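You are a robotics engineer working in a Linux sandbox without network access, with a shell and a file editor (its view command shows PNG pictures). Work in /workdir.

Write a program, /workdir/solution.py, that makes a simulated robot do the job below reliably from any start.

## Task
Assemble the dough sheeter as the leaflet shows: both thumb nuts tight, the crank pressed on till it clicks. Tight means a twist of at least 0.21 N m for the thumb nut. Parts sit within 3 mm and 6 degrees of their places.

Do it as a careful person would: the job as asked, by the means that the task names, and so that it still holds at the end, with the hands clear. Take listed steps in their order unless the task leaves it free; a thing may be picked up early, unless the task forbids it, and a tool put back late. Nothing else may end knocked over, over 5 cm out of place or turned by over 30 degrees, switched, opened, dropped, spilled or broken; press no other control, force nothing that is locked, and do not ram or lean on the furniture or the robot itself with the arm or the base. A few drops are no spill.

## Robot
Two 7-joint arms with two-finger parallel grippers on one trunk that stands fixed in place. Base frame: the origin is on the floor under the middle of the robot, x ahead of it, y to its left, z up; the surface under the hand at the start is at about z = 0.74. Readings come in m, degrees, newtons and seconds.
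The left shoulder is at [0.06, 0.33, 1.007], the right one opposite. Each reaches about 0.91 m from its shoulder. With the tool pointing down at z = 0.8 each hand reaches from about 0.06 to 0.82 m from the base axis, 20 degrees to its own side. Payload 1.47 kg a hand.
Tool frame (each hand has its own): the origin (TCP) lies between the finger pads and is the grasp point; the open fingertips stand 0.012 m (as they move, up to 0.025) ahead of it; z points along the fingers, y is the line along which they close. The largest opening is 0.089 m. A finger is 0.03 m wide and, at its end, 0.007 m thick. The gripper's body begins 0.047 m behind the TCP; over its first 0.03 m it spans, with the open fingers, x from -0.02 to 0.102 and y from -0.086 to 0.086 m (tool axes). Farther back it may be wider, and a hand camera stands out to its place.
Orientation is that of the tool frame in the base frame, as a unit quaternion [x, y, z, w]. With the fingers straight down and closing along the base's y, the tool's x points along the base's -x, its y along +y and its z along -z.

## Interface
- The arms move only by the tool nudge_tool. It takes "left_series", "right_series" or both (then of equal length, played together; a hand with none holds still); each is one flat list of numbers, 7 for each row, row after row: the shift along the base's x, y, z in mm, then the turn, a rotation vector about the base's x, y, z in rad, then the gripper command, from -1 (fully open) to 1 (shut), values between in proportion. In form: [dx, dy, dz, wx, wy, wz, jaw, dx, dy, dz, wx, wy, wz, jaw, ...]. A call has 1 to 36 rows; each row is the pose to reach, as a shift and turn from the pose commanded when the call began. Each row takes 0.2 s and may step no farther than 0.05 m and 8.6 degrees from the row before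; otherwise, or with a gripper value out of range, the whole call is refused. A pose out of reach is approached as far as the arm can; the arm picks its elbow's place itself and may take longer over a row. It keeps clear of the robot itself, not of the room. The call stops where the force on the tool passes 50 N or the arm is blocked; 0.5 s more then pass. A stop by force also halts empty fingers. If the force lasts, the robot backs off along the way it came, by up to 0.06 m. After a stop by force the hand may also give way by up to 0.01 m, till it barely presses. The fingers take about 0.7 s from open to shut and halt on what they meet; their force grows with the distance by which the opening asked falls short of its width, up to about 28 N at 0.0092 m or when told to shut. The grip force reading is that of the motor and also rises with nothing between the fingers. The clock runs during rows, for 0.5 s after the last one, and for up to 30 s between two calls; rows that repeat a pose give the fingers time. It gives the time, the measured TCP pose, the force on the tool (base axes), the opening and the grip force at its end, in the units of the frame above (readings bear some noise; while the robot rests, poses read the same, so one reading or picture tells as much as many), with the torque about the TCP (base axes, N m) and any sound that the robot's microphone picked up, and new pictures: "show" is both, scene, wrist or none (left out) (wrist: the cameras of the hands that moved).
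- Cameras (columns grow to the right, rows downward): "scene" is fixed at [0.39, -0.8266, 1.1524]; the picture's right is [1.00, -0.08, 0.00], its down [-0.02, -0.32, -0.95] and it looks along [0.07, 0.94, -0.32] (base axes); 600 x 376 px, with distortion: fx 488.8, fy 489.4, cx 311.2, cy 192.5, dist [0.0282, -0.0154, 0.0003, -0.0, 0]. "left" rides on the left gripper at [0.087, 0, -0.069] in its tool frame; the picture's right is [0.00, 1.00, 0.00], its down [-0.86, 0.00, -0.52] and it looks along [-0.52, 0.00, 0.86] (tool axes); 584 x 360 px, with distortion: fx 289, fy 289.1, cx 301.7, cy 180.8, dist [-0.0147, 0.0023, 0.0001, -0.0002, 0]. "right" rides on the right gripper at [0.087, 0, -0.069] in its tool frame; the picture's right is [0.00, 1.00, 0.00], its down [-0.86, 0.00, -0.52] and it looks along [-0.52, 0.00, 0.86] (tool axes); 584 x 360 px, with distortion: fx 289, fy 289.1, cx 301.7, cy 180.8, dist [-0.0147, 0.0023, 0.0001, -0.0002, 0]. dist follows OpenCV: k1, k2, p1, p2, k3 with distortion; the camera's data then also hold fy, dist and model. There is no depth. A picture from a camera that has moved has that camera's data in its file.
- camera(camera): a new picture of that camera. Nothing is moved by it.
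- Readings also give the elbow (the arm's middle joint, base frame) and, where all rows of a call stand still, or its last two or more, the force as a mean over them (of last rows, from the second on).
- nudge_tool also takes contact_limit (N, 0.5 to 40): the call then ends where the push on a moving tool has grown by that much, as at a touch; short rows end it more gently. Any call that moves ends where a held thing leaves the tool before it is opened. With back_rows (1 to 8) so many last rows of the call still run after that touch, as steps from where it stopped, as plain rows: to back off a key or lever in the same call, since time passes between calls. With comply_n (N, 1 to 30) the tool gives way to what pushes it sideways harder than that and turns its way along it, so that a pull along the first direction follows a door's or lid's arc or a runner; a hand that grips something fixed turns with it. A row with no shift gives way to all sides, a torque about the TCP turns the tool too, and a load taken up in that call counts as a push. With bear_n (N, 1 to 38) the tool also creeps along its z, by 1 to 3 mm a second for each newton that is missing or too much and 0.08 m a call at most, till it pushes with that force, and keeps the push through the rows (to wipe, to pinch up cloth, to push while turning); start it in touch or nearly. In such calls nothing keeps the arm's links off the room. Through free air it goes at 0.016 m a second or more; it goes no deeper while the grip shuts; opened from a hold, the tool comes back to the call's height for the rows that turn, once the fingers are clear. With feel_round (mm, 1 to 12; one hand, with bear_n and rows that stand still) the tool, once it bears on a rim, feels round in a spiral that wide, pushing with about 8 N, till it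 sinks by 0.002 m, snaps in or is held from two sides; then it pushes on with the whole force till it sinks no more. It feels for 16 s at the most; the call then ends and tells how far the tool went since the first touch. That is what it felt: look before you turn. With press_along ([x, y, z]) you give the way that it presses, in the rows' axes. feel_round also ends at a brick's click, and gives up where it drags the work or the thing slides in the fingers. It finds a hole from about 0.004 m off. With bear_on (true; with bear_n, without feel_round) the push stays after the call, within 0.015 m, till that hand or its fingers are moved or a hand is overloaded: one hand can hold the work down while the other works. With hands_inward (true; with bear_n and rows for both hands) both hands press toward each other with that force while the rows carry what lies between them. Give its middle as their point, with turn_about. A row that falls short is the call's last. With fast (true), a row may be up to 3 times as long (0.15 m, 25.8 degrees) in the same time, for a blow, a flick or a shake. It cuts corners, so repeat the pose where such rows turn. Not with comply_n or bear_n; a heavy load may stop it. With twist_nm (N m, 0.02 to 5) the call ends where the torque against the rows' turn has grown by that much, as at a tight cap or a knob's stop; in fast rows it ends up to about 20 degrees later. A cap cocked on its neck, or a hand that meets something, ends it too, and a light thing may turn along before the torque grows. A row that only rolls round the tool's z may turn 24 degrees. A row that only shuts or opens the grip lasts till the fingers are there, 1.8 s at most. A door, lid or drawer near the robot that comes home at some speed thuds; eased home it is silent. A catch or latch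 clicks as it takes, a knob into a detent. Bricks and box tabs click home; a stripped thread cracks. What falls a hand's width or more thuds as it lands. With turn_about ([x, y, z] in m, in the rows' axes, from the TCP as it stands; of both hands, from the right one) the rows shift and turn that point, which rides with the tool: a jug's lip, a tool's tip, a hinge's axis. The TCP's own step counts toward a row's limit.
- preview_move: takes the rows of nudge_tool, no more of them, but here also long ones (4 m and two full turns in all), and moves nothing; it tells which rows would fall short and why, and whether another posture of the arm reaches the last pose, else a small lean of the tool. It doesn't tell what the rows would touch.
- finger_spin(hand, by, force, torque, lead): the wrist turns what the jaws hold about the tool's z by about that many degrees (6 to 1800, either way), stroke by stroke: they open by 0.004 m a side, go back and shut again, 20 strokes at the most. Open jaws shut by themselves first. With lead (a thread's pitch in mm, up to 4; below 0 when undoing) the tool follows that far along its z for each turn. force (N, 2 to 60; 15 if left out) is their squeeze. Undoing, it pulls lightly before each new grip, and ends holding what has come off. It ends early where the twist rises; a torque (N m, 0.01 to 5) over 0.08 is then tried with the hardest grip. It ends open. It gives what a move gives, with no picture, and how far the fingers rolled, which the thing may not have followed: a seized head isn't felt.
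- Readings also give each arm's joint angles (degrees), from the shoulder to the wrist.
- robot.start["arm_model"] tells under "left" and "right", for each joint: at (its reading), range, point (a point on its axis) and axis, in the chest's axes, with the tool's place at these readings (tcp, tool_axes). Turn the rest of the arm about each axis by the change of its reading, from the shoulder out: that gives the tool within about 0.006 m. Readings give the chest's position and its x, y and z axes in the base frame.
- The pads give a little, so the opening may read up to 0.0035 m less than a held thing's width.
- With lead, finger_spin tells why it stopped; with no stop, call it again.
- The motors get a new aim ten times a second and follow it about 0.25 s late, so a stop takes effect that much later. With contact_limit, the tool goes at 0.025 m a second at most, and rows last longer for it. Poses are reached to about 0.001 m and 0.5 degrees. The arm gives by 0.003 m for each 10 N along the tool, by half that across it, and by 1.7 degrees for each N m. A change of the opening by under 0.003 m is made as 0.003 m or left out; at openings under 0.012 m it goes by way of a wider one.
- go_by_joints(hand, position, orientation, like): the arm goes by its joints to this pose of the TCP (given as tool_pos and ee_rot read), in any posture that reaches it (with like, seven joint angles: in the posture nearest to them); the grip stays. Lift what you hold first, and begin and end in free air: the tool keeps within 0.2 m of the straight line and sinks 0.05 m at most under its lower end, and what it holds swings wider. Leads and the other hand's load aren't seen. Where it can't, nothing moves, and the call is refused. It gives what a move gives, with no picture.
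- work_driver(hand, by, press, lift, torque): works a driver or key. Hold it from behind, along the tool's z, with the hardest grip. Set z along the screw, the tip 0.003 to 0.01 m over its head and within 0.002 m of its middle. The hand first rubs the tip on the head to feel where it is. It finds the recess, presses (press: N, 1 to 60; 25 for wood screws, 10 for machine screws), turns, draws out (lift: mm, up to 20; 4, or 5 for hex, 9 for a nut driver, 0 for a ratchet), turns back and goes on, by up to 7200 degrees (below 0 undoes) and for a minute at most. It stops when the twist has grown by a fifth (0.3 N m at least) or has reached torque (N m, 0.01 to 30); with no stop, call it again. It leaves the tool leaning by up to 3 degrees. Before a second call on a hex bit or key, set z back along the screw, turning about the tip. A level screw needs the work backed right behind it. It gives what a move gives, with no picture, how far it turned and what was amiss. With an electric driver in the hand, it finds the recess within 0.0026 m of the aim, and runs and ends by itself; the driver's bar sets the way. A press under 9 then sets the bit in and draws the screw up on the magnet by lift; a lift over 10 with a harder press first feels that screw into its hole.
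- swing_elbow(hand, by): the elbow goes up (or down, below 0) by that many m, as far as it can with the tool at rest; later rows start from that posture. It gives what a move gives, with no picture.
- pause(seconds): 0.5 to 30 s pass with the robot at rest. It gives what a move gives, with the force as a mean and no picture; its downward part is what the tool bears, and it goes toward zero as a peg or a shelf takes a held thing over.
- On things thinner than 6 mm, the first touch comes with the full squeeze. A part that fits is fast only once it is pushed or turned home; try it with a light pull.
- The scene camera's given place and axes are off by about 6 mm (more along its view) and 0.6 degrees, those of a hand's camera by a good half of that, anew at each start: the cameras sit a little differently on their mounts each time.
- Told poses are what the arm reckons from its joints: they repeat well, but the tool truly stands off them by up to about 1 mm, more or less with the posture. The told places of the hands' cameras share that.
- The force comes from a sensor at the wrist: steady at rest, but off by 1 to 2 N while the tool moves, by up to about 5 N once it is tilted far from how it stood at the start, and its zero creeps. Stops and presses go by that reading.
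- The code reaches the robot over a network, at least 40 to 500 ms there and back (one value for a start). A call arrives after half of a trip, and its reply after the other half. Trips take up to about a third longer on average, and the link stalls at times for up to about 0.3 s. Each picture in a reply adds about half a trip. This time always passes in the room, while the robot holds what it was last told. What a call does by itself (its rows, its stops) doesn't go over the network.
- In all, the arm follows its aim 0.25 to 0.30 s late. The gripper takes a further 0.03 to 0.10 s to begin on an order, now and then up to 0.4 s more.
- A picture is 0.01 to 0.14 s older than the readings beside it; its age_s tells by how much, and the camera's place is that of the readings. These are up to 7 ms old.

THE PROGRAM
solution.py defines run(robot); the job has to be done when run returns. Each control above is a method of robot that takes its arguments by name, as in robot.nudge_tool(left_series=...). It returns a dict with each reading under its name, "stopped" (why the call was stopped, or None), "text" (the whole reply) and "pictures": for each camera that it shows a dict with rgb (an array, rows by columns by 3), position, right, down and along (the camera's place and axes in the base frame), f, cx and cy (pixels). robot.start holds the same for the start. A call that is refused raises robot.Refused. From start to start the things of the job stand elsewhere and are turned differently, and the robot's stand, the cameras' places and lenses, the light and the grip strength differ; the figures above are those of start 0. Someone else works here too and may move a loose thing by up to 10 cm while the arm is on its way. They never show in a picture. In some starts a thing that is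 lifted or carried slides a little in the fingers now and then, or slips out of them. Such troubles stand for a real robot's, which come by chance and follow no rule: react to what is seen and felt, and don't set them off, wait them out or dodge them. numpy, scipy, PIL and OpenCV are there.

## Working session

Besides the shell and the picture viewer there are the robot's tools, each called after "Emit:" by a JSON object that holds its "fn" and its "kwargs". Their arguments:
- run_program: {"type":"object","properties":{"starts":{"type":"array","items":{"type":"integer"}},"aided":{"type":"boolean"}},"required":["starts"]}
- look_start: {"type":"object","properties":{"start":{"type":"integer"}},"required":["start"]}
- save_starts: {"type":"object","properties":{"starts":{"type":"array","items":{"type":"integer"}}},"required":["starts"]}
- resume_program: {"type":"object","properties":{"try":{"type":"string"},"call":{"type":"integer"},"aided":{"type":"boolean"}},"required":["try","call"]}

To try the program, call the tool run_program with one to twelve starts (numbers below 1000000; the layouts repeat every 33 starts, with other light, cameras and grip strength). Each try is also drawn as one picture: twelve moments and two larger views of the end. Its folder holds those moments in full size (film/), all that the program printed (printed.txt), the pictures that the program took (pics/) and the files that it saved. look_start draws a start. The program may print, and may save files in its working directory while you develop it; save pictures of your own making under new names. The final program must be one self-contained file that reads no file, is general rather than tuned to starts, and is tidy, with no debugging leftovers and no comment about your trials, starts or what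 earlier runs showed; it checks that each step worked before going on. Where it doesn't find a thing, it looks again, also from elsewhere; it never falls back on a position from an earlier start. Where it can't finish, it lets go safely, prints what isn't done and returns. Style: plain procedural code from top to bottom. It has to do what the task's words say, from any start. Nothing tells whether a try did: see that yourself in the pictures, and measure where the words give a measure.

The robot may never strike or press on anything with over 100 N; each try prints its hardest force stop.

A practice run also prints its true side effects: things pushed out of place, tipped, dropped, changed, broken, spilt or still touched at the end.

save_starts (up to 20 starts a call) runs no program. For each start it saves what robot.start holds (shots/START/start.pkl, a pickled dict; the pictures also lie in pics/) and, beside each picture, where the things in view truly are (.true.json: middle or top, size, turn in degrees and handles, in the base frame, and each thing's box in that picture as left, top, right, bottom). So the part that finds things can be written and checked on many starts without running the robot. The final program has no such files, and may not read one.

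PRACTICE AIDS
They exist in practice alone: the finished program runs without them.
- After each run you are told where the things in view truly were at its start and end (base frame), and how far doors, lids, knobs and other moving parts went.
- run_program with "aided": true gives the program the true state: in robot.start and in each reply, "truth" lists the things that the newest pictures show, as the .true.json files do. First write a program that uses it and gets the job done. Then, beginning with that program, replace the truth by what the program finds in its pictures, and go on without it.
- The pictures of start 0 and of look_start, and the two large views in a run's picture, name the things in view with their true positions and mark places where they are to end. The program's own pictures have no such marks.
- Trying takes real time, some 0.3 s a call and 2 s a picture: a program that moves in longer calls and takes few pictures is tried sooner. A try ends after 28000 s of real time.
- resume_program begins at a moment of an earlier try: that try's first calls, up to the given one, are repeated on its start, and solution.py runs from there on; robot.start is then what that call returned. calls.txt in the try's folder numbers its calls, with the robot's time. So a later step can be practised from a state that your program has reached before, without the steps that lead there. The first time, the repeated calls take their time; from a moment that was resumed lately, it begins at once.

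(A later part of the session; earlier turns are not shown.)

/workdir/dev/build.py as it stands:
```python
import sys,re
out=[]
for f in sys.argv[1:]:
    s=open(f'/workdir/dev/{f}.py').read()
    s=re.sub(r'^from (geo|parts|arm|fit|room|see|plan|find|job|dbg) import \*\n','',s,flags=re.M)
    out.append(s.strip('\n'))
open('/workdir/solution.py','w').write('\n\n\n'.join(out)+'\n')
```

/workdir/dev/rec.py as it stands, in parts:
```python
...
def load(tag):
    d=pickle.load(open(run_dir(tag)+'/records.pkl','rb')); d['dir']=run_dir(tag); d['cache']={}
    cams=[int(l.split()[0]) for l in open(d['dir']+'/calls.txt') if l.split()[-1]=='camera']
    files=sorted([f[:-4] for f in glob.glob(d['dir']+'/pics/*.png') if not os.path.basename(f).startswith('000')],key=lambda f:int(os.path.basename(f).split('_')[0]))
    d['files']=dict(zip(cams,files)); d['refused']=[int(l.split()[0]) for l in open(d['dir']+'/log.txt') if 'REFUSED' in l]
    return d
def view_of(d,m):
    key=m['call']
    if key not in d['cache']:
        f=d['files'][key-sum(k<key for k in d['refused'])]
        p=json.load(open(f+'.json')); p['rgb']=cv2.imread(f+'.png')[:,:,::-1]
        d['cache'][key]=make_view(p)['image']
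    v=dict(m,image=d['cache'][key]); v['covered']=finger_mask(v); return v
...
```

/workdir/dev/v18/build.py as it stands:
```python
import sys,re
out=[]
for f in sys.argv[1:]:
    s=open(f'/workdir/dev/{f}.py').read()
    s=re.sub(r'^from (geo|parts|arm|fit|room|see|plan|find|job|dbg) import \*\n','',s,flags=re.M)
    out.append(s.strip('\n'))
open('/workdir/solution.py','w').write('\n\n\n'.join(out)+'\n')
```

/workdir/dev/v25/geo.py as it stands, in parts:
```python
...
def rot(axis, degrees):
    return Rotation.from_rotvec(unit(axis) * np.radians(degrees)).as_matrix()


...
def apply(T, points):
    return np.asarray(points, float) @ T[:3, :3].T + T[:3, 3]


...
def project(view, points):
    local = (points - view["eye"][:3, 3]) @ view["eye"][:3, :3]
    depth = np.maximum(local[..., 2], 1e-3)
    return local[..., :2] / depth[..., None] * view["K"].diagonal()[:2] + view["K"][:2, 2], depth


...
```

```bash
cd /workdir/runs; awk '$1>=305 && $1<=430' 028_start132/log.txt | grep -E "plan |set_down:|make_room|move_aside|left the|search" | cut -c1-250; echo; awk '$1>=488 && $1<=497' 028_start147/log.txt | cut -c1-330; grep -B2 -A2 ELBOW 028_start301/log.txt | cut -c1-200; cd ../dev; cat > q11.py <<'E'
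from rec import *
best=[]
for tag in ['26_111','24_84','25_126','26_163','28_133','28_147','27_128','27_123']:
    d=load(tag); L=d['world']['leaflet']
    ms={m['call']:m for r in d['records'] for m in r['views']}
    corners=apply(L,np.array([(0,y,z) for y,z in ((210,297),(-210,297),(-210,0),(210,0))])@rot(Y,27).T+1.5*Z)
    grid=apply(L,np.array([(0,y,z) for y in range(-200,201,50) for z in range(10,290,40)])@rot(Y,27).T)
    for m in ms.values():
        px,dep=project(m,grid); ok=((px>0)&(px<(584,360))).all(axis=1)&(dep>50)
        if ok.mean()>0.85: best.append((ok.mean()*np.ptp(px[ok],axis=0).prod(),tag,m,corners))
best.sort(key=lambda b:-b[0]); ims=[]
for _,tag,m,c in best[:2]:
    v=view_of(load(tag),m); H=cv2.getPerspectiveTransform(project(v,c)[0].astype(np.float32),np.float32([(0,0),(840,0),(840,594),(0,594)]))
    ims.append(cv2.warpPerspective(v['image'],H,(840,594),flags=cv2.INTER_CUBIC).clip(0,255).astype(np.uint8)[:,:,::-1])
cv2.imwrite('/workdir/tmp/l.png',np.hstack(ims))
E
python3 q11.py
```

```text
 312  566   search top bearing<22.2 445.4 -1.6|-88 -25 25>s0.61 True err[-0.2 -0.2 0.6]t90
 312  566  plan top bearing<22.2 445.4 -1.6|-88 -25 25>s0.61 <0.0 85.0 110.7|0 0 0> -> (left c27.9 grip(w34 c1.5 tip[0.0 0.0 0.0] z[0.0 -1.0 -0.3]) tool<18.8 450.8 21.9|150 -83 20> spot=<70.0 280.0 11.5|0 127 127>)
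 320  588  set_down: left <70.0 280.0 11.5|0 127 127>
 336  611   search top bearing<70.4 280.5 10.3|0 -127 -127>s0.63 True err[0.1 -0.1 0.5]t90
 336  611  plan top bearing<70.4 280.5 10.3|0 -127 -127>s0.63 <0.0 85.0 110.7|0 0 0> -> (left c10.2 grip(w34 c2.1 tip[0.0 -0.8 5.3] z[0.0 -0.9 -0.5]) tool<70.3 298.0 30.7|110 111 -30> spot=<70.0 280.0 12.5|-0 0 -0>)
 345  634  set_down: left <70.0 280.0 12.5|-0 0 -0>
 365  665   search top bearing<70.2 279.5 11.9|-0 0 -0>s0.58 True err[-0.1 -0.2 0.0]t0
 365  665  plan top bearing<70.2 279.5 11.9|-0 0 -0>s0.58 <0.0 85.0 110.7|0 0 0> -> (left c2.1 grip(w23 c1.2 tip[0.0 0.0 -2.0] z[0.0 0.0 -1.0]) tool<70.2 279.5 34.8|180 -1 -0> spot=None)
 388  700 move_aside: thumb nut<26.8 -163.2 7.8|-0 -0 -60>s0.59
 399  719   search thumb nut<27.4 -162.6 9.0|0 0 136>s0.62 True err[0.6 0.7 1.5]t0
 399  719  plan thumb nut<27.4 -162.6 9.0|0 0 136>s0.62 None -> (left c22.4 grip(w27 c0.2 tip[8.7 0.0 -5.6] z[0.0 0.0 -1.0]) tool<33.6 -168.7 28.3|167 -68 -0> spot=<-10.0 -210.0 8.5|-0 -0 -90>)
 410  759  set_down: left <-10.0 -210.0 8.5|-0 -0 -90>
 413  762   >>  stopped in row 1 (left hand): the held thing left the tool left at [33.4 -169.8 63.4] F [0.3 -0.6 -0.2] w 0.00
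 413  762 =move_aside None
 424  781   search feed plate<0.1 -340.2 15.8|-0 -0 -0>s0.69 True err[0.4 0.2 0.1]t0
 424  781  plan feed plate<0.1 -340.2 15.8|-0 -0 -0>s0.69 <59.5 0.0 69.0|0 0 0> -> (right c0.6 grip(w4 c0.6 tip[0.0 57.8 6.8] z[0.0 0.0 -1.0]) tool<0.3 -282.3 47.1|180 -0 0> spot=None)

 491 1018   search thumb nut<93.8 -301.7 12.7|-47 81 47>s0.60 True err[-0.4 -0.5 -0.9]t90
 491 1018   refind thumb nut (488, 491) [3.3 -1.9 -0.4 -0.1 0.1 -0.1] 0.58 err[-0.4 -0.5 -1.0]t90
 491 1018  =inspect True
 491 1018  plan thumb nut<93.8 -301.7 12.7|-47 81 47>s0.60 <20.5 85.0 146.2|0 0 0> -> (right c4.3 grip(w27 c0.3 tip[-4.5 0.0 -7.1] z[0.5 0.0 -0.9]) tool<101.0 -289.3 29.6|62 -107 36> spot=None)
 491 1018  pick_up: right thumb nut<93.8 -301.7 12.7|-47 81 47>s0.60 <93.8 -301.7 12.7|-47 81 47> grip(w27 c0.3 tip[-4.5 0.0 -7.1] z[0.5 0.0 -0.9])
 492 1018   falls_short right [42.0 19.1 -38.2 116.2 14.3 49.1 55.8] <120.6 -255.6 52.1|62 -107 36> right hand would fall short: row 15, 16, 17, 18, 19, 20, 21 (row 15: the arm is stretched; short by 0.005 m and 1.0 degrees; no clear posture reaches the last pose from here; it does with the tool turned by [7.0, -10.0, 9.0] degre
 494 1034   by_joints right <62.9 -311.5 347.5|-180 -9 0> -> None
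 494 1034   straighten right -> None
 496 1048   travel right <120.6 -255.6 52.1|62 -107 36> -> False
 496 1048  =pick_up False
 496 1048  inspect: thumb nut<109.7 -143.2 8.0|-0 0 -180>s0.54
   0    0 survey:
  22   36  ELBOW 146.35
  24   38  ELBOW 140.25
  25   39  by_joints left <-105.2 301.6 417.6|-166 -0 -71> -> None
  30   46  by_joints left <-150.1 365.5 407.8|-176 -0 -36> -> None
```

View /workdir/tmp/l.png

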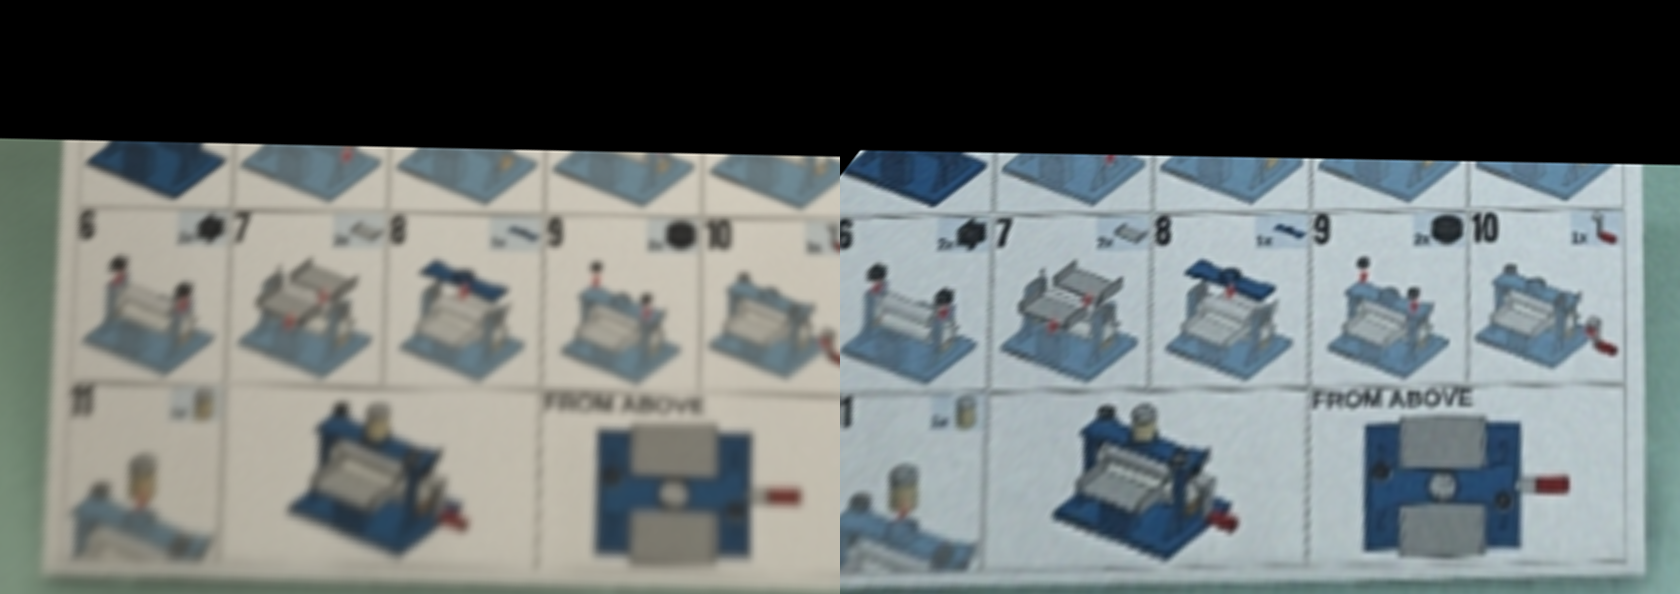

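```bash
cd /workdir; ls dev; wc -l dev/*.py | tail -30; cat dev/mk.sh; cat tmp/sum.sh
```

```text
arm.py
build.py
bundle.py
c1.py
c2.py
cmp.py
col.py
data.py
dbg.py
e1.py
e2.py
e3.py
e4.py
e5.py
e6.py
e7.py
explib.py
find.py
fit.py
geo.py
gm.py
job.py
m1.py
mk.sh
mont.py
old
old2
p1.py
p2.py
p3.py
p4.py
p5.py
parts.py
plan.py
q1.py
q10.py
q11.py
q2.py
q3.py
q4.py
q5.py
q6.py
q7.py
q8.py
q9.py
r1.py
r2.py
r3.py
r4.py
r5.py
r6.py
r7.py
r8.py
r9.py
rec.py
room.py
see.py
shapes0.py
sub.py
t1.py
t2.py
t3.py
t4.py
t5.py
t6.py
tools.py
v1.py
v18
v23
v25
x1.py
x2.py
x3.py
    10 dev/q6.py
    17 dev/q7.py
    19 dev/q8.py
    29 dev/q9.py
    15 dev/r1.py
    16 dev/r2.py
    15 dev/r3.py
    22 dev/r4.py
    20 dev/r5.py
    19 dev/r6.py
    19 dev/r7.py
    21 dev/r8.py
     6 dev/r9.py
    40 dev/rec.py
   266 dev/room.py
   355 dev/see.py
    52 dev/shapes0.py
     4 dev/sub.py
    13 dev/t1.py
    18 dev/t2.py
    16 dev/t3.py
    26 dev/t4.py
    21 dev/t5.py
    27 dev/t6.py
    31 dev/tools.py
    15 dev/v1.py
    71 dev/x1.py
    23 dev/x2.py
    17 dev/x3.py
  3756 total
#!/bin/bash
cd /workdir/dev && python3 build.py geo parts arm fit room see plan find job "$@" && python3 -c "
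import runpy; runpy.run_path('/workdir/solution.py')" && wc -l /workdir/solution.py
#!/bin/bash
# usage: sum.sh RUN
cd /workdir/runs
for d in $(ls -d $1_start*); do echo "== $d $(tail -1 $d/log.txt | cut -c1-40) minelbow $(grep ELBOW $d/log.txt | awk '{print $NF}' | sort -n | head -1) $(cat $d/printed.txt | head -2)"
grep -E "^ *[0-9]+ +[0-9]+ install:|=pick_up False|=put_in False|=make_fast False|=inspect False|set_down:|hunt:|left the tool|move_aside:|drag_clear:|travel|look_at|leant|REFUSED n|other_spot|=press_crank|force stop|Error" $d/log.txt | awk '{w=$3; if (w=="install:") printf "\n  %s %s:",$4,$5; else printf " %s:%s",$1,(w==">>"? ($0~/leant/?"LEANT":"SLIP") : w ($4=="False"||$4=="True"?$4:""))} END {print ""}' | grep -E "False|SLIP|LEANT|hunt|drag|travel|look_at|REFUSED|other_spot|Error" | cut -c1-${2:-260}; done
```

```bash
cd /workdir; cat dev/job.py
```

```text
from find import *

# ----------------------------------------------------------------------------------------------------------------
# Picking up and putting in
# ----------------------------------------------------------------------------------------------------------------

# Sideways steps with which a part feels for its opening.
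FEELERS = [radius * rot(Z, angle) @ X for radius, first, count in ((0.9, 0, 6), (1.9, 22, 8))
           for angle in np.arange(first, 360, 360 / count)]


def holds(hand):
    """Whether the hand still has its part; if not, the part is taken to lie below it till it has been seen."""
    arm = arms[hand]
    if arm["held"] and arm["opening"] < 0.4 * arm["width"]:
        T = arm["tool"] @ arm["in hand"]
        arm["held"].update(state="loose", pose=settled(arm["held"]["name"], T[None], np.array([True]))[0], share=0)
        arm["held"], arm["asked"] = None, 30
    return arm["held"] is not None


def back_off(hand, distance=28):
    move(hand, arms[hand]["aim"] @ pose(-distance * Z), step=10)


def let_go(hand, sidestep=0 * X):
    arm = arms[hand]
    arm["held"].update(state="loose", pose=arm["tool"] @ arm["in hand"], share=0)
    arm["held"] = None
    set_jaws(hand, max(13, arm["width"] + GAP - 1))
    move(hand, shifted(arm["aim"], sidestep))
    back_off(hand)


def lift_off(hand):
    """Lifts a part just gripped, and tells whether it came free. Near the table's edge it is brought inward first."""
    arm = arms[hand]
    to_go = TABLE_FRONT + 130 - apply(inverse(world["frame"]), centre_of(arm["held"]))[0]
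    if move(hand, shifted(arm["aim"], (30 if to_go < 15 else 14) * Z), step=10, contact_limit=20)["stopped"]:
        return False
    if to_go >= 15:
        path = np.array(line(arm["aim"], shifted(arm["aim"], to_go * world["frame"][:3, 0]), 5))
        lifts = np.maximum.accumulate(np.maximum(0, 6 - headroom(relief(bodies())[6], path, hand_points(hand))))
        count = np.logical_and.accumulate((lifts < 45) & (reach(hand, path)[1] > 5)).sum()
        if count:
            path[:count, 2, 3] += eased(lifts[:count], 10)
            rise = line(arm["aim"], shifted(arm["aim"], Z * (path[0] - arm["aim"])[2, 3]), 10)
            play(hand, rise + list(path[:count]), contact_limit=5)
    return True


def pick_up(hand, thing, T, grip):
    """Takes a part that lies at pose T by a grip, and tells whether it is in the hand."""
    arm = arms[hand]
    take_turn(hand)
    arm["asked"], arm["width"] = grip["width"] + GAP + 3 * (grip["width"] < 8), grip["width"]
    thing.setdefault("failed", []).append(T @ grip["pose"])
    if not travel(hand, T @ grip["pose"] @ pose(-45 * Z), rest=2):
        thing["failed"] += thing["failed"][-1:] * 2
        return False
    seen, share = refind(thing["name"], T, [scene(look(hand), bodies(thing), 0.7)], (5, 5, 1, 1, 1, 8),
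                         (1.2, 1.2, 0.5, 0.5, 0.5, 2))
    if share < 0.22 or apart(T, seen)[0] > 4:
        return False
    tool = seen @ grip["pose"]
    move(hand, tool @ pose(-32 * Z))
    move(hand, tool, step=5, rest=1, contact_limit=5)
    short = apply(inverse(tool), arm["tool"][:3, 3])
    if np.linalg.norm(short) < 3:
        set_jaws(hand, 0)
        if -min(4, 0.6 * arm["width"]) < arm["opening"] - arm["width"] < 2.5:
            arm["held"], arm["in hand"] = thing, pose(-short * (1, 0, 1)) @ inverse(grip["pose"])
            thing.update(state="held", pose=seen, failed=thing["failed"][:-1])
            if not lift_off(hand) and holds(hand):
                let_go(hand)
                thing["failed"].append(tool)
            return holds(hand)
        set_jaws(hand, max(arm["opening"], arm["width"]) + GAP + 3)
    back_off(hand)
    return False


def grip_in_use(hand):
    return {"pose": inverse(arms[hand]["in hand"])[None], "width": np.array([arms[hand]["width"]])}


def lower_onto(hand, spot):
    """Lowers the held part to a pose on the board, and tells whether it stands there."""
    arm = arms[hand]
    tool = spot @ inverse(arm["in hand"])
    if not (travel(hand, shifted(tool, 30 * Z), rest=2) and holds(hand)):
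        return False
    see_in_hand(look(hand))
    better = spot @ inverse(arm["in hand"])
    tool = better if better[2, 2] < -0.42 and reach(hand, better)[1][0] > 3 else tool
    move(hand, shifted(tool, 22 * Z))
    move(hand, shifted(tool, -4 * Z), step=4, contact_limit=3.5)
    return arm["tool"][2, 3] < tool[2, 3] + 9


def other_spot(hand, tried):
    """An open place where the held part can be set down as it is held, if possible the same way up as before."""
    name, maps = arms[hand]["held"]["name"], relief(bodies())
    poses = np.array([pose(spot, rot(Z, yaw)) @ resting(name, down) for down in RESTS[name]
                      for spot, _ in free_spots(name, maps) for yaw in range(0, 360, 30)] + [tried[0]])
    costs = options(grip_in_use(hand), poses, maps, 65, 8, [hand])[0][HANDS.index(hand), :, 0]
    costs += 2 * np.linalg.norm(poses[:, 2, :3] - tried[0][2, :3], axis=1)
    for spot in tried:
        costs += 10 * (np.linalg.norm(poses[:, :2, 3] - spot[:2, 3], axis=1) < 100)
    return poses[costs.argmin()] if np.isfinite(costs.min()) else tried[0]


def set_down(hand, spot):
    """Puts the held part down at a pose on the board or, where that doesn't work, in another open place."""
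    arm, tried = arms[hand], [spot]
    while not lower_onto(hand, tried[-1]) and holds(hand):
        if len(tried) > 3:
            move(hand, shifted(arm["aim"], Z * (TABLE - arm["aim"][2, 3])), step=5, contact_limit=3.5)
            break
        tried.append(other_spot(hand, tried))
    if holds(hand):
        arm["held"]["failed"] = []
        let_go(hand)


def choose_goal(hand, seat):
    """Of the poses that a seat allows the held part: the best (frame's axes), and how far above it the hand stops."""
    name, held = arms[hand]["held"]["name"], grip_in_use(hand)
    costs, tools = mount_options(name, seat, held, relief(bodies()), [hand], 3)
    k = costs[HANDS.index(hand), :, 0].argmin()
    if not np.isfinite(costs[HANDS.index(hand), k, 0]):
        return None, 0
    goal = seat_poses(name, seat)[k]
    return inverse(world["frame"]) @ goal, (tools[k, 0, 2, 3] - (goal @ held["pose"][0])[2, 3]) * (name in SLIDES)


def line_up(hand, seat):
    """Brings the held part before its seat by sight. Returns the tool's pose for the seat and the lift, or None."""
    arm, name = arms[hand], arms[hand]["held"]["name"]
    way, lead, chosen_for, looks = way_in(name), LEADS[name][0], None, 0
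    for _ in range(6):
        if chosen_for is None or np.any(np.array(apart(chosen_for, arm["in hand"])) > (3, 6)):
            (goal, lift), chosen_for, looks = choose_goal(hand, seat), arm["in hand"], 0
            if goal is None:
                return None
            tool = world["frame"] @ goal @ inverse(arm["in hand"])
            arrived = travel(hand, shifted(tool, way * (lead + 25)), rest=2)
        else:
            arrived = not move(hand, shifted(tool, way * lead), step=6, rest=2, contact_limit=4)["stopped"]
            if not arrived:
                move(hand, shifted(arm["aim"], way * 8), rest=2)
        if not holds(hand) or not see_in_hand(view := look(hand)):
            return None
        before, tool, looks = tool, frame_in(view) @ goal @ inverse(arm["in hand"]), looks + 1
        if looks > 1 and arrived and np.all(np.array(apart(before, tool)) < (3, 3)):
            return tool, lift
    return None


def put_in(hand, seat):
    """Takes the held part into its seat, feeling for the opening if it is blocked. Tells whether it went in."""
    arm, name = arms[hand], arms[hand]["held"]["name"]
    way, (lead, guided) = way_in(name), LEADS[name]
    for feelers in ([], FEELERS[:6], FEELERS):
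        lined_up = line_up(hand, seat)
        if not lined_up:
            return False
        tool, lift = lined_up
        start = lead - 2
        for step in [0 * X] + feelers:
            aside = shifted(tool, swing(Z, way) @ step)
            move(hand, shifted(aside, way * start), rest=1)
            move(hand, shifted(aside, way * (lift if lift > 3 else -2)), step=3, contact_limit=4)
            left = way @ (arm["tool"][:3, 3] - tool[:3, 3])
            if holds(hand) and left > max(guided, lift + 3) and lift <= 3 and not step.any():
                bear(hand, -way, 2, bear_n=6, feel_round=4)
                left = way @ (arm["tool"][:3, 3] - tool[:3, 3])
            if not holds(hand):
                return False
            if left < max(guided, lift + 3):
                return True
            start = left + 3
            move(hand, shifted(arm["aim"], way * 3))
        move(hand, shifted(arm["aim"], way * (lead - start)), step=10)
    return False


# ----------------------------------------------------------------------------------------------------------------
# The nuts and the crank
# ----------------------------------------------------------------------------------------------------------------

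NUT_TWIST = 0.3


def upright_over(tip, opening, turns, hands):
    """The best hand and pose for fingers that point down, with their tips at a point (frame's axes)."""
    tools = np.array([world["frame"] @ pose(tip + Z * fingertip(opening), rot(Z, turn) @ DOWN) for turn in turns])
    best = []
    for hand in hands:
        joints, ease = reach(hand, tools)
        merit = np.minimum(ease, 40) - abs(joints[:, 6]) / 8 + 8 * (hand == world["turn"])
        best.append((merit.max(), hand, tools[merit.argmax()]))
    return max(best, key=lambda option: option[0])[1:]


def tighten(nut, seat):
    """Spins a nut that stands on its stud down till it is tight, and sees that it is down."""
    seen, home = inverse(world["frame"]) @ nut["pose"], pose((*seat[:2, 3], NUT_DOWN))
    for _ in range(4):
        height, tight = np.clip(seen[2, 3], NUT_DOWN, NUT_ON_STUD), False
        hand, tool = upright_over(np.r_[home[:2, 3], height - 4], 27, range(0, 360, 15), HANDS)
        arm, in_frame = arms[hand], inverse(world["frame"]) @ tool
        take_turn(hand)
        arm["asked"] = 38
        if not travel(hand, shifted(tool, 35 * Z), rest=2):
            continue
        tool = frame_in(look(hand)) @ in_frame
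        move(hand, shifted(tool, 25 * Z))
        move(hand, tool, step=5, rest=1, contact_limit=5)
        lowest = tool[2, 3] - (height - NUT_DOWN) - 2
        for _ in range(6 if apart(tool, arm["tool"])[0] < 3 else 0):
            reply = note(world["robot"].finger_spin(hand=hand, by=1800, force=15, torque=NUT_TWIST, lead=1.0))
            arm["aim"], tight = arm["tool"], "rose to the torque" in reply["text"]
            if reply["stopped"] or tight or arm["tool"][2, 3] < lowest:
                break
        set_jaws(hand, 40)
        back_off(hand)
        seen = see_in_seat(hand, nut, home)
        if not sits("thumb nut", seen, home):
            return False
        if tight and seen[2, 3] < NUT_DOWN + 2.2:
            return True
    return False


def brace():
    """Holds the left hand's shut fingers against the bridge's far end, so that the board can't slide away."""
    arm, way = arms["left"], -world["frame"][:3, 1]
    arm["asked"] = 0
    _, tool = upright_over(np.array((0, 100 + PAD_HALF + 6, 116)), 0, (90, 270), ["left"])
    if travel("left", tool) and move("left", shifted(tool, 14 * way), step=2, contact_limit=5)["stopped"]:
        bear("left", way, 8, bear_n=10, bear_on=True)


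def press_crank():
    """With the right hand at the crank and the left bracing the frame, presses harder and harder till it clicks."""
    arm, way = arms["right"], world["frame"][:3, 1]
    for force in (22, 28, 34, 40):
        if world["clicked"]:
            break
        start = arm["aim"]
        move("right", shifted(start, way * 1.6 * force), step=1.5, contact_limit=force)
        move("right", shifted(start, way * (way @ (arm["tool"] - start)[:3, 3] - 1)))
    return world["clicked"]


def end_brace():
    move("left", shifted(arms["left"]["aim"], world["frame"][:3, 1] * 22), step=5)
    park("left")


def push_crank_home():
    """Presses on the hub of a crank that hangs loose on its pin, with the right hand's shut fingers."""
    park("right")
    brace()
    arms["right"]["asked"] = 0
    _, tool = upright_over(np.array((0, -141 - PAD_HALF, 92)), 0, (90, 270), ["right"])
    if travel("right", tool):
        if move("right", shifted(tool, world["frame"][:3, 1] * 22), step=2, contact_limit=4)["stopped"]:
            press_crank()
        move("right", tool)
    end_brace()


# ----------------------------------------------------------------------------------------------------------------
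# The job
# ----------------------------------------------------------------------------------------------------------------

STEPS = [("bottom bearing", (0, -POST_Y, 49)), ("bottom bearing", (0, POST_Y, 49)), ("white roller", (0, 0, 58)),
         ("middle bearing", (0, -POST_Y, 78)), ("middle bearing", (0, POST_Y, 78)), ("steel roller", (0, 0, 98)),
         ("top bearing", (0, -POST_Y, 110.7)), ("top bearing", (0, POST_Y, 110.7)),
         ("feed plate", (SOCKET_X, 0, SOCKET_TOP)), ("feed plate", (-SOCKET_X, 0, SOCKET_TOP)),
         ("top bridge", (0, 0, 123.3)),
         ("thumb nut", (STUD_X, POST_Y, NUT_ON_STUD)), ("thumb nut", (-STUD_X, -POST_Y, NUT_ON_STUD)),
         ("crank handle", (0, -104.5, 98)), ("flour duster", (0, 0, 160))]


def drag_clear(thing):
    """Sets shut fingertips on a thing that can't be gripped where it lies, and drags it toward open room."""
    chosen = plan_drag(thing)
    if not chosen:
        return
    hand, tool, way = chosen
    arm = arms[hand]
    take_turn(hand)
    arm["asked"] = 0
    if travel(hand, shifted(tool, 25 * Z)):
        move(hand, shifted(tool, -10 * Z), step=3, contact_limit=3)
        start = shifted(arm["aim"], -3 * Z)
        play(hand, [start] + line(start, shifted(start, way), 4), contact_limit=14)
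        thing.update(pose=shifted(thing["pose"], (arm["tool"] - start)[:3, 3] * (1, 1, 0)), share=0)
        move(hand, shifted(arm["aim"], 25 * Z))


def move_aside(thing):
    """Takes a loose thing to an open place on the board."""
    for _ in range(4):
        if not inspect(thing):
            return
        chosen = plan(thing, None)
        if not chosen:
            drag_clear(thing)
        elif pick_up(chosen["hand"], thing, chosen["pose"], chosen["grip"]):
            set_down(chosen["hand"], chosen["spot"])
            return


def make_room(thing):
    """Helps a thing for which there is no grip: by moving a neighbour, if that would do, or else the thing itself."""
    thing.setdefault("failed", []).extend([thing["pose"]] * 2)
    gaps = [(np.linalg.norm(centre_of(other) - centre_of(thing)), other) for other in loose() if other is not thing]
    gap, nearest = min(gaps, key=lambda pair: pair[0], default=(np.inf, None))
    if gap < 160 and np.isfinite(pick_options(thing["name"], thing["pose"], relief(bodies(*loose())))[0].min()):
        move_aside(nearest)
    else:
        drag_clear(thing)


def clear_the_way():
    for thing in loose():
        corners = apply(inverse(world["frame"]) @ thing["pose"], SHAPES[thing["name"]]["corners"])
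        if in_the_way(corners, 0).any():
            move_aside(thing)


def release(hand):
    """Lets the held part go in its seat. The crank is pressed home first, and drawn off again if it doesn't click."""
    arm, name = arms[hand], arms[hand]["held"]["name"]
    if name != "crank handle":
        let_go(hand)
        return
    brace()
    stays = press_crank() or move(hand, shifted(arm["aim"], way_in(name) * 30), step=2, contact_limit=10)["stopped"]
    if holds(hand) and stays:
        let_go(hand, way_in(name) * SIDESTEP)
    end_brace()


def make_fast(thing, seat):
    """Sees that a part sits in its seat, and makes it fast there if it has to be."""
    name, hand = thing["name"], world["turn"]
    seen = see_in_seat(hand, thing, seat)
    if name == "crank handle" and not world["clicked"]:
        if seen is not None and np.hypot(*(seen - seat)[[0, 2], 3]) < 4:
            push_crank_home()
        seen = see_in_seat(hand, thing, seat) if world["clicked"] else None
    if not sits(name, seen, seat) or (name == "thumb nut" and not tighten(thing, seat)):
        return False
    thing.update(state="mounted", seat=pose((*seat[:2, 3], NUT_DOWN)) if name == "thumb nut" else seat)
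    return True


def at_seat(thing, seat):
    """Whether a loose thing was last known to be about where its seat is."""
    off = centre_of(thing) - apply(world["frame"] @ seat, middle_of(thing["name"]))
    near = np.linalg.norm(off[:2]) < (60 if thing["name"] == "crank handle" else 25)
    return near and (thing["share"] == 0 or off[2] > -8)


def install(name, seat):
    """Gets one part of a kind into a seat, by as many moves as that takes."""
    for _ in range(14):
        if world["bumped"]:
            follow_frame()
        if name in missing() and not hunt(name):
            return False
        place = apply(world["frame"] @ seat, middle_of(name))
        thing = min(loose(name), key=lambda thing: (thing["share"] > 0, len(thing.get("failed", ())) // 2,
                                                    np.linalg.norm(centre_of(thing) - place)))
        if at_seat(thing, seat) and make_fast(thing, seat):
            return True
        if not inspect(thing) or (name == "crank handle" and world["clicked"] and at_seat(thing, seat)):
            continue
        chosen, world["clicked"] = plan(thing, seat), False
        if not chosen:
            make_room(thing)
        elif pick_up(hand := chosen["hand"], thing, chosen["pose"], chosen["grip"]):
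            if chosen["spot"] is None and put_in(hand, seat):
                release(hand)
            if holds(hand):
                set_down(hand, thing["pose"] if chosen["spot"] is None else chosen["spot"])
    return False


def run(robot):
    set_up_arms(robot)
    done = 0
    try:
        if survey():
            for name, place in STEPS:
                if name in ("feed plate", "crank handle"):
                    clear_the_way()
                if not install(name, pose(place)):
                    break
                done += 1
    except robot.Refused as refusal:
        print("A move was refused:", refusal)
    if done < len(STEPS):
        print("Not done:", ", ".join(name for name, _ in STEPS[done:]))
    for hand in HANDS:
        try:
            if holds(hand):
                set_down(hand, arms[hand]["held"]["pose"])
            park(hand)
        except robot.Refused as refusal:
            print("The", hand, "hand could not draw back:", refusal)
```

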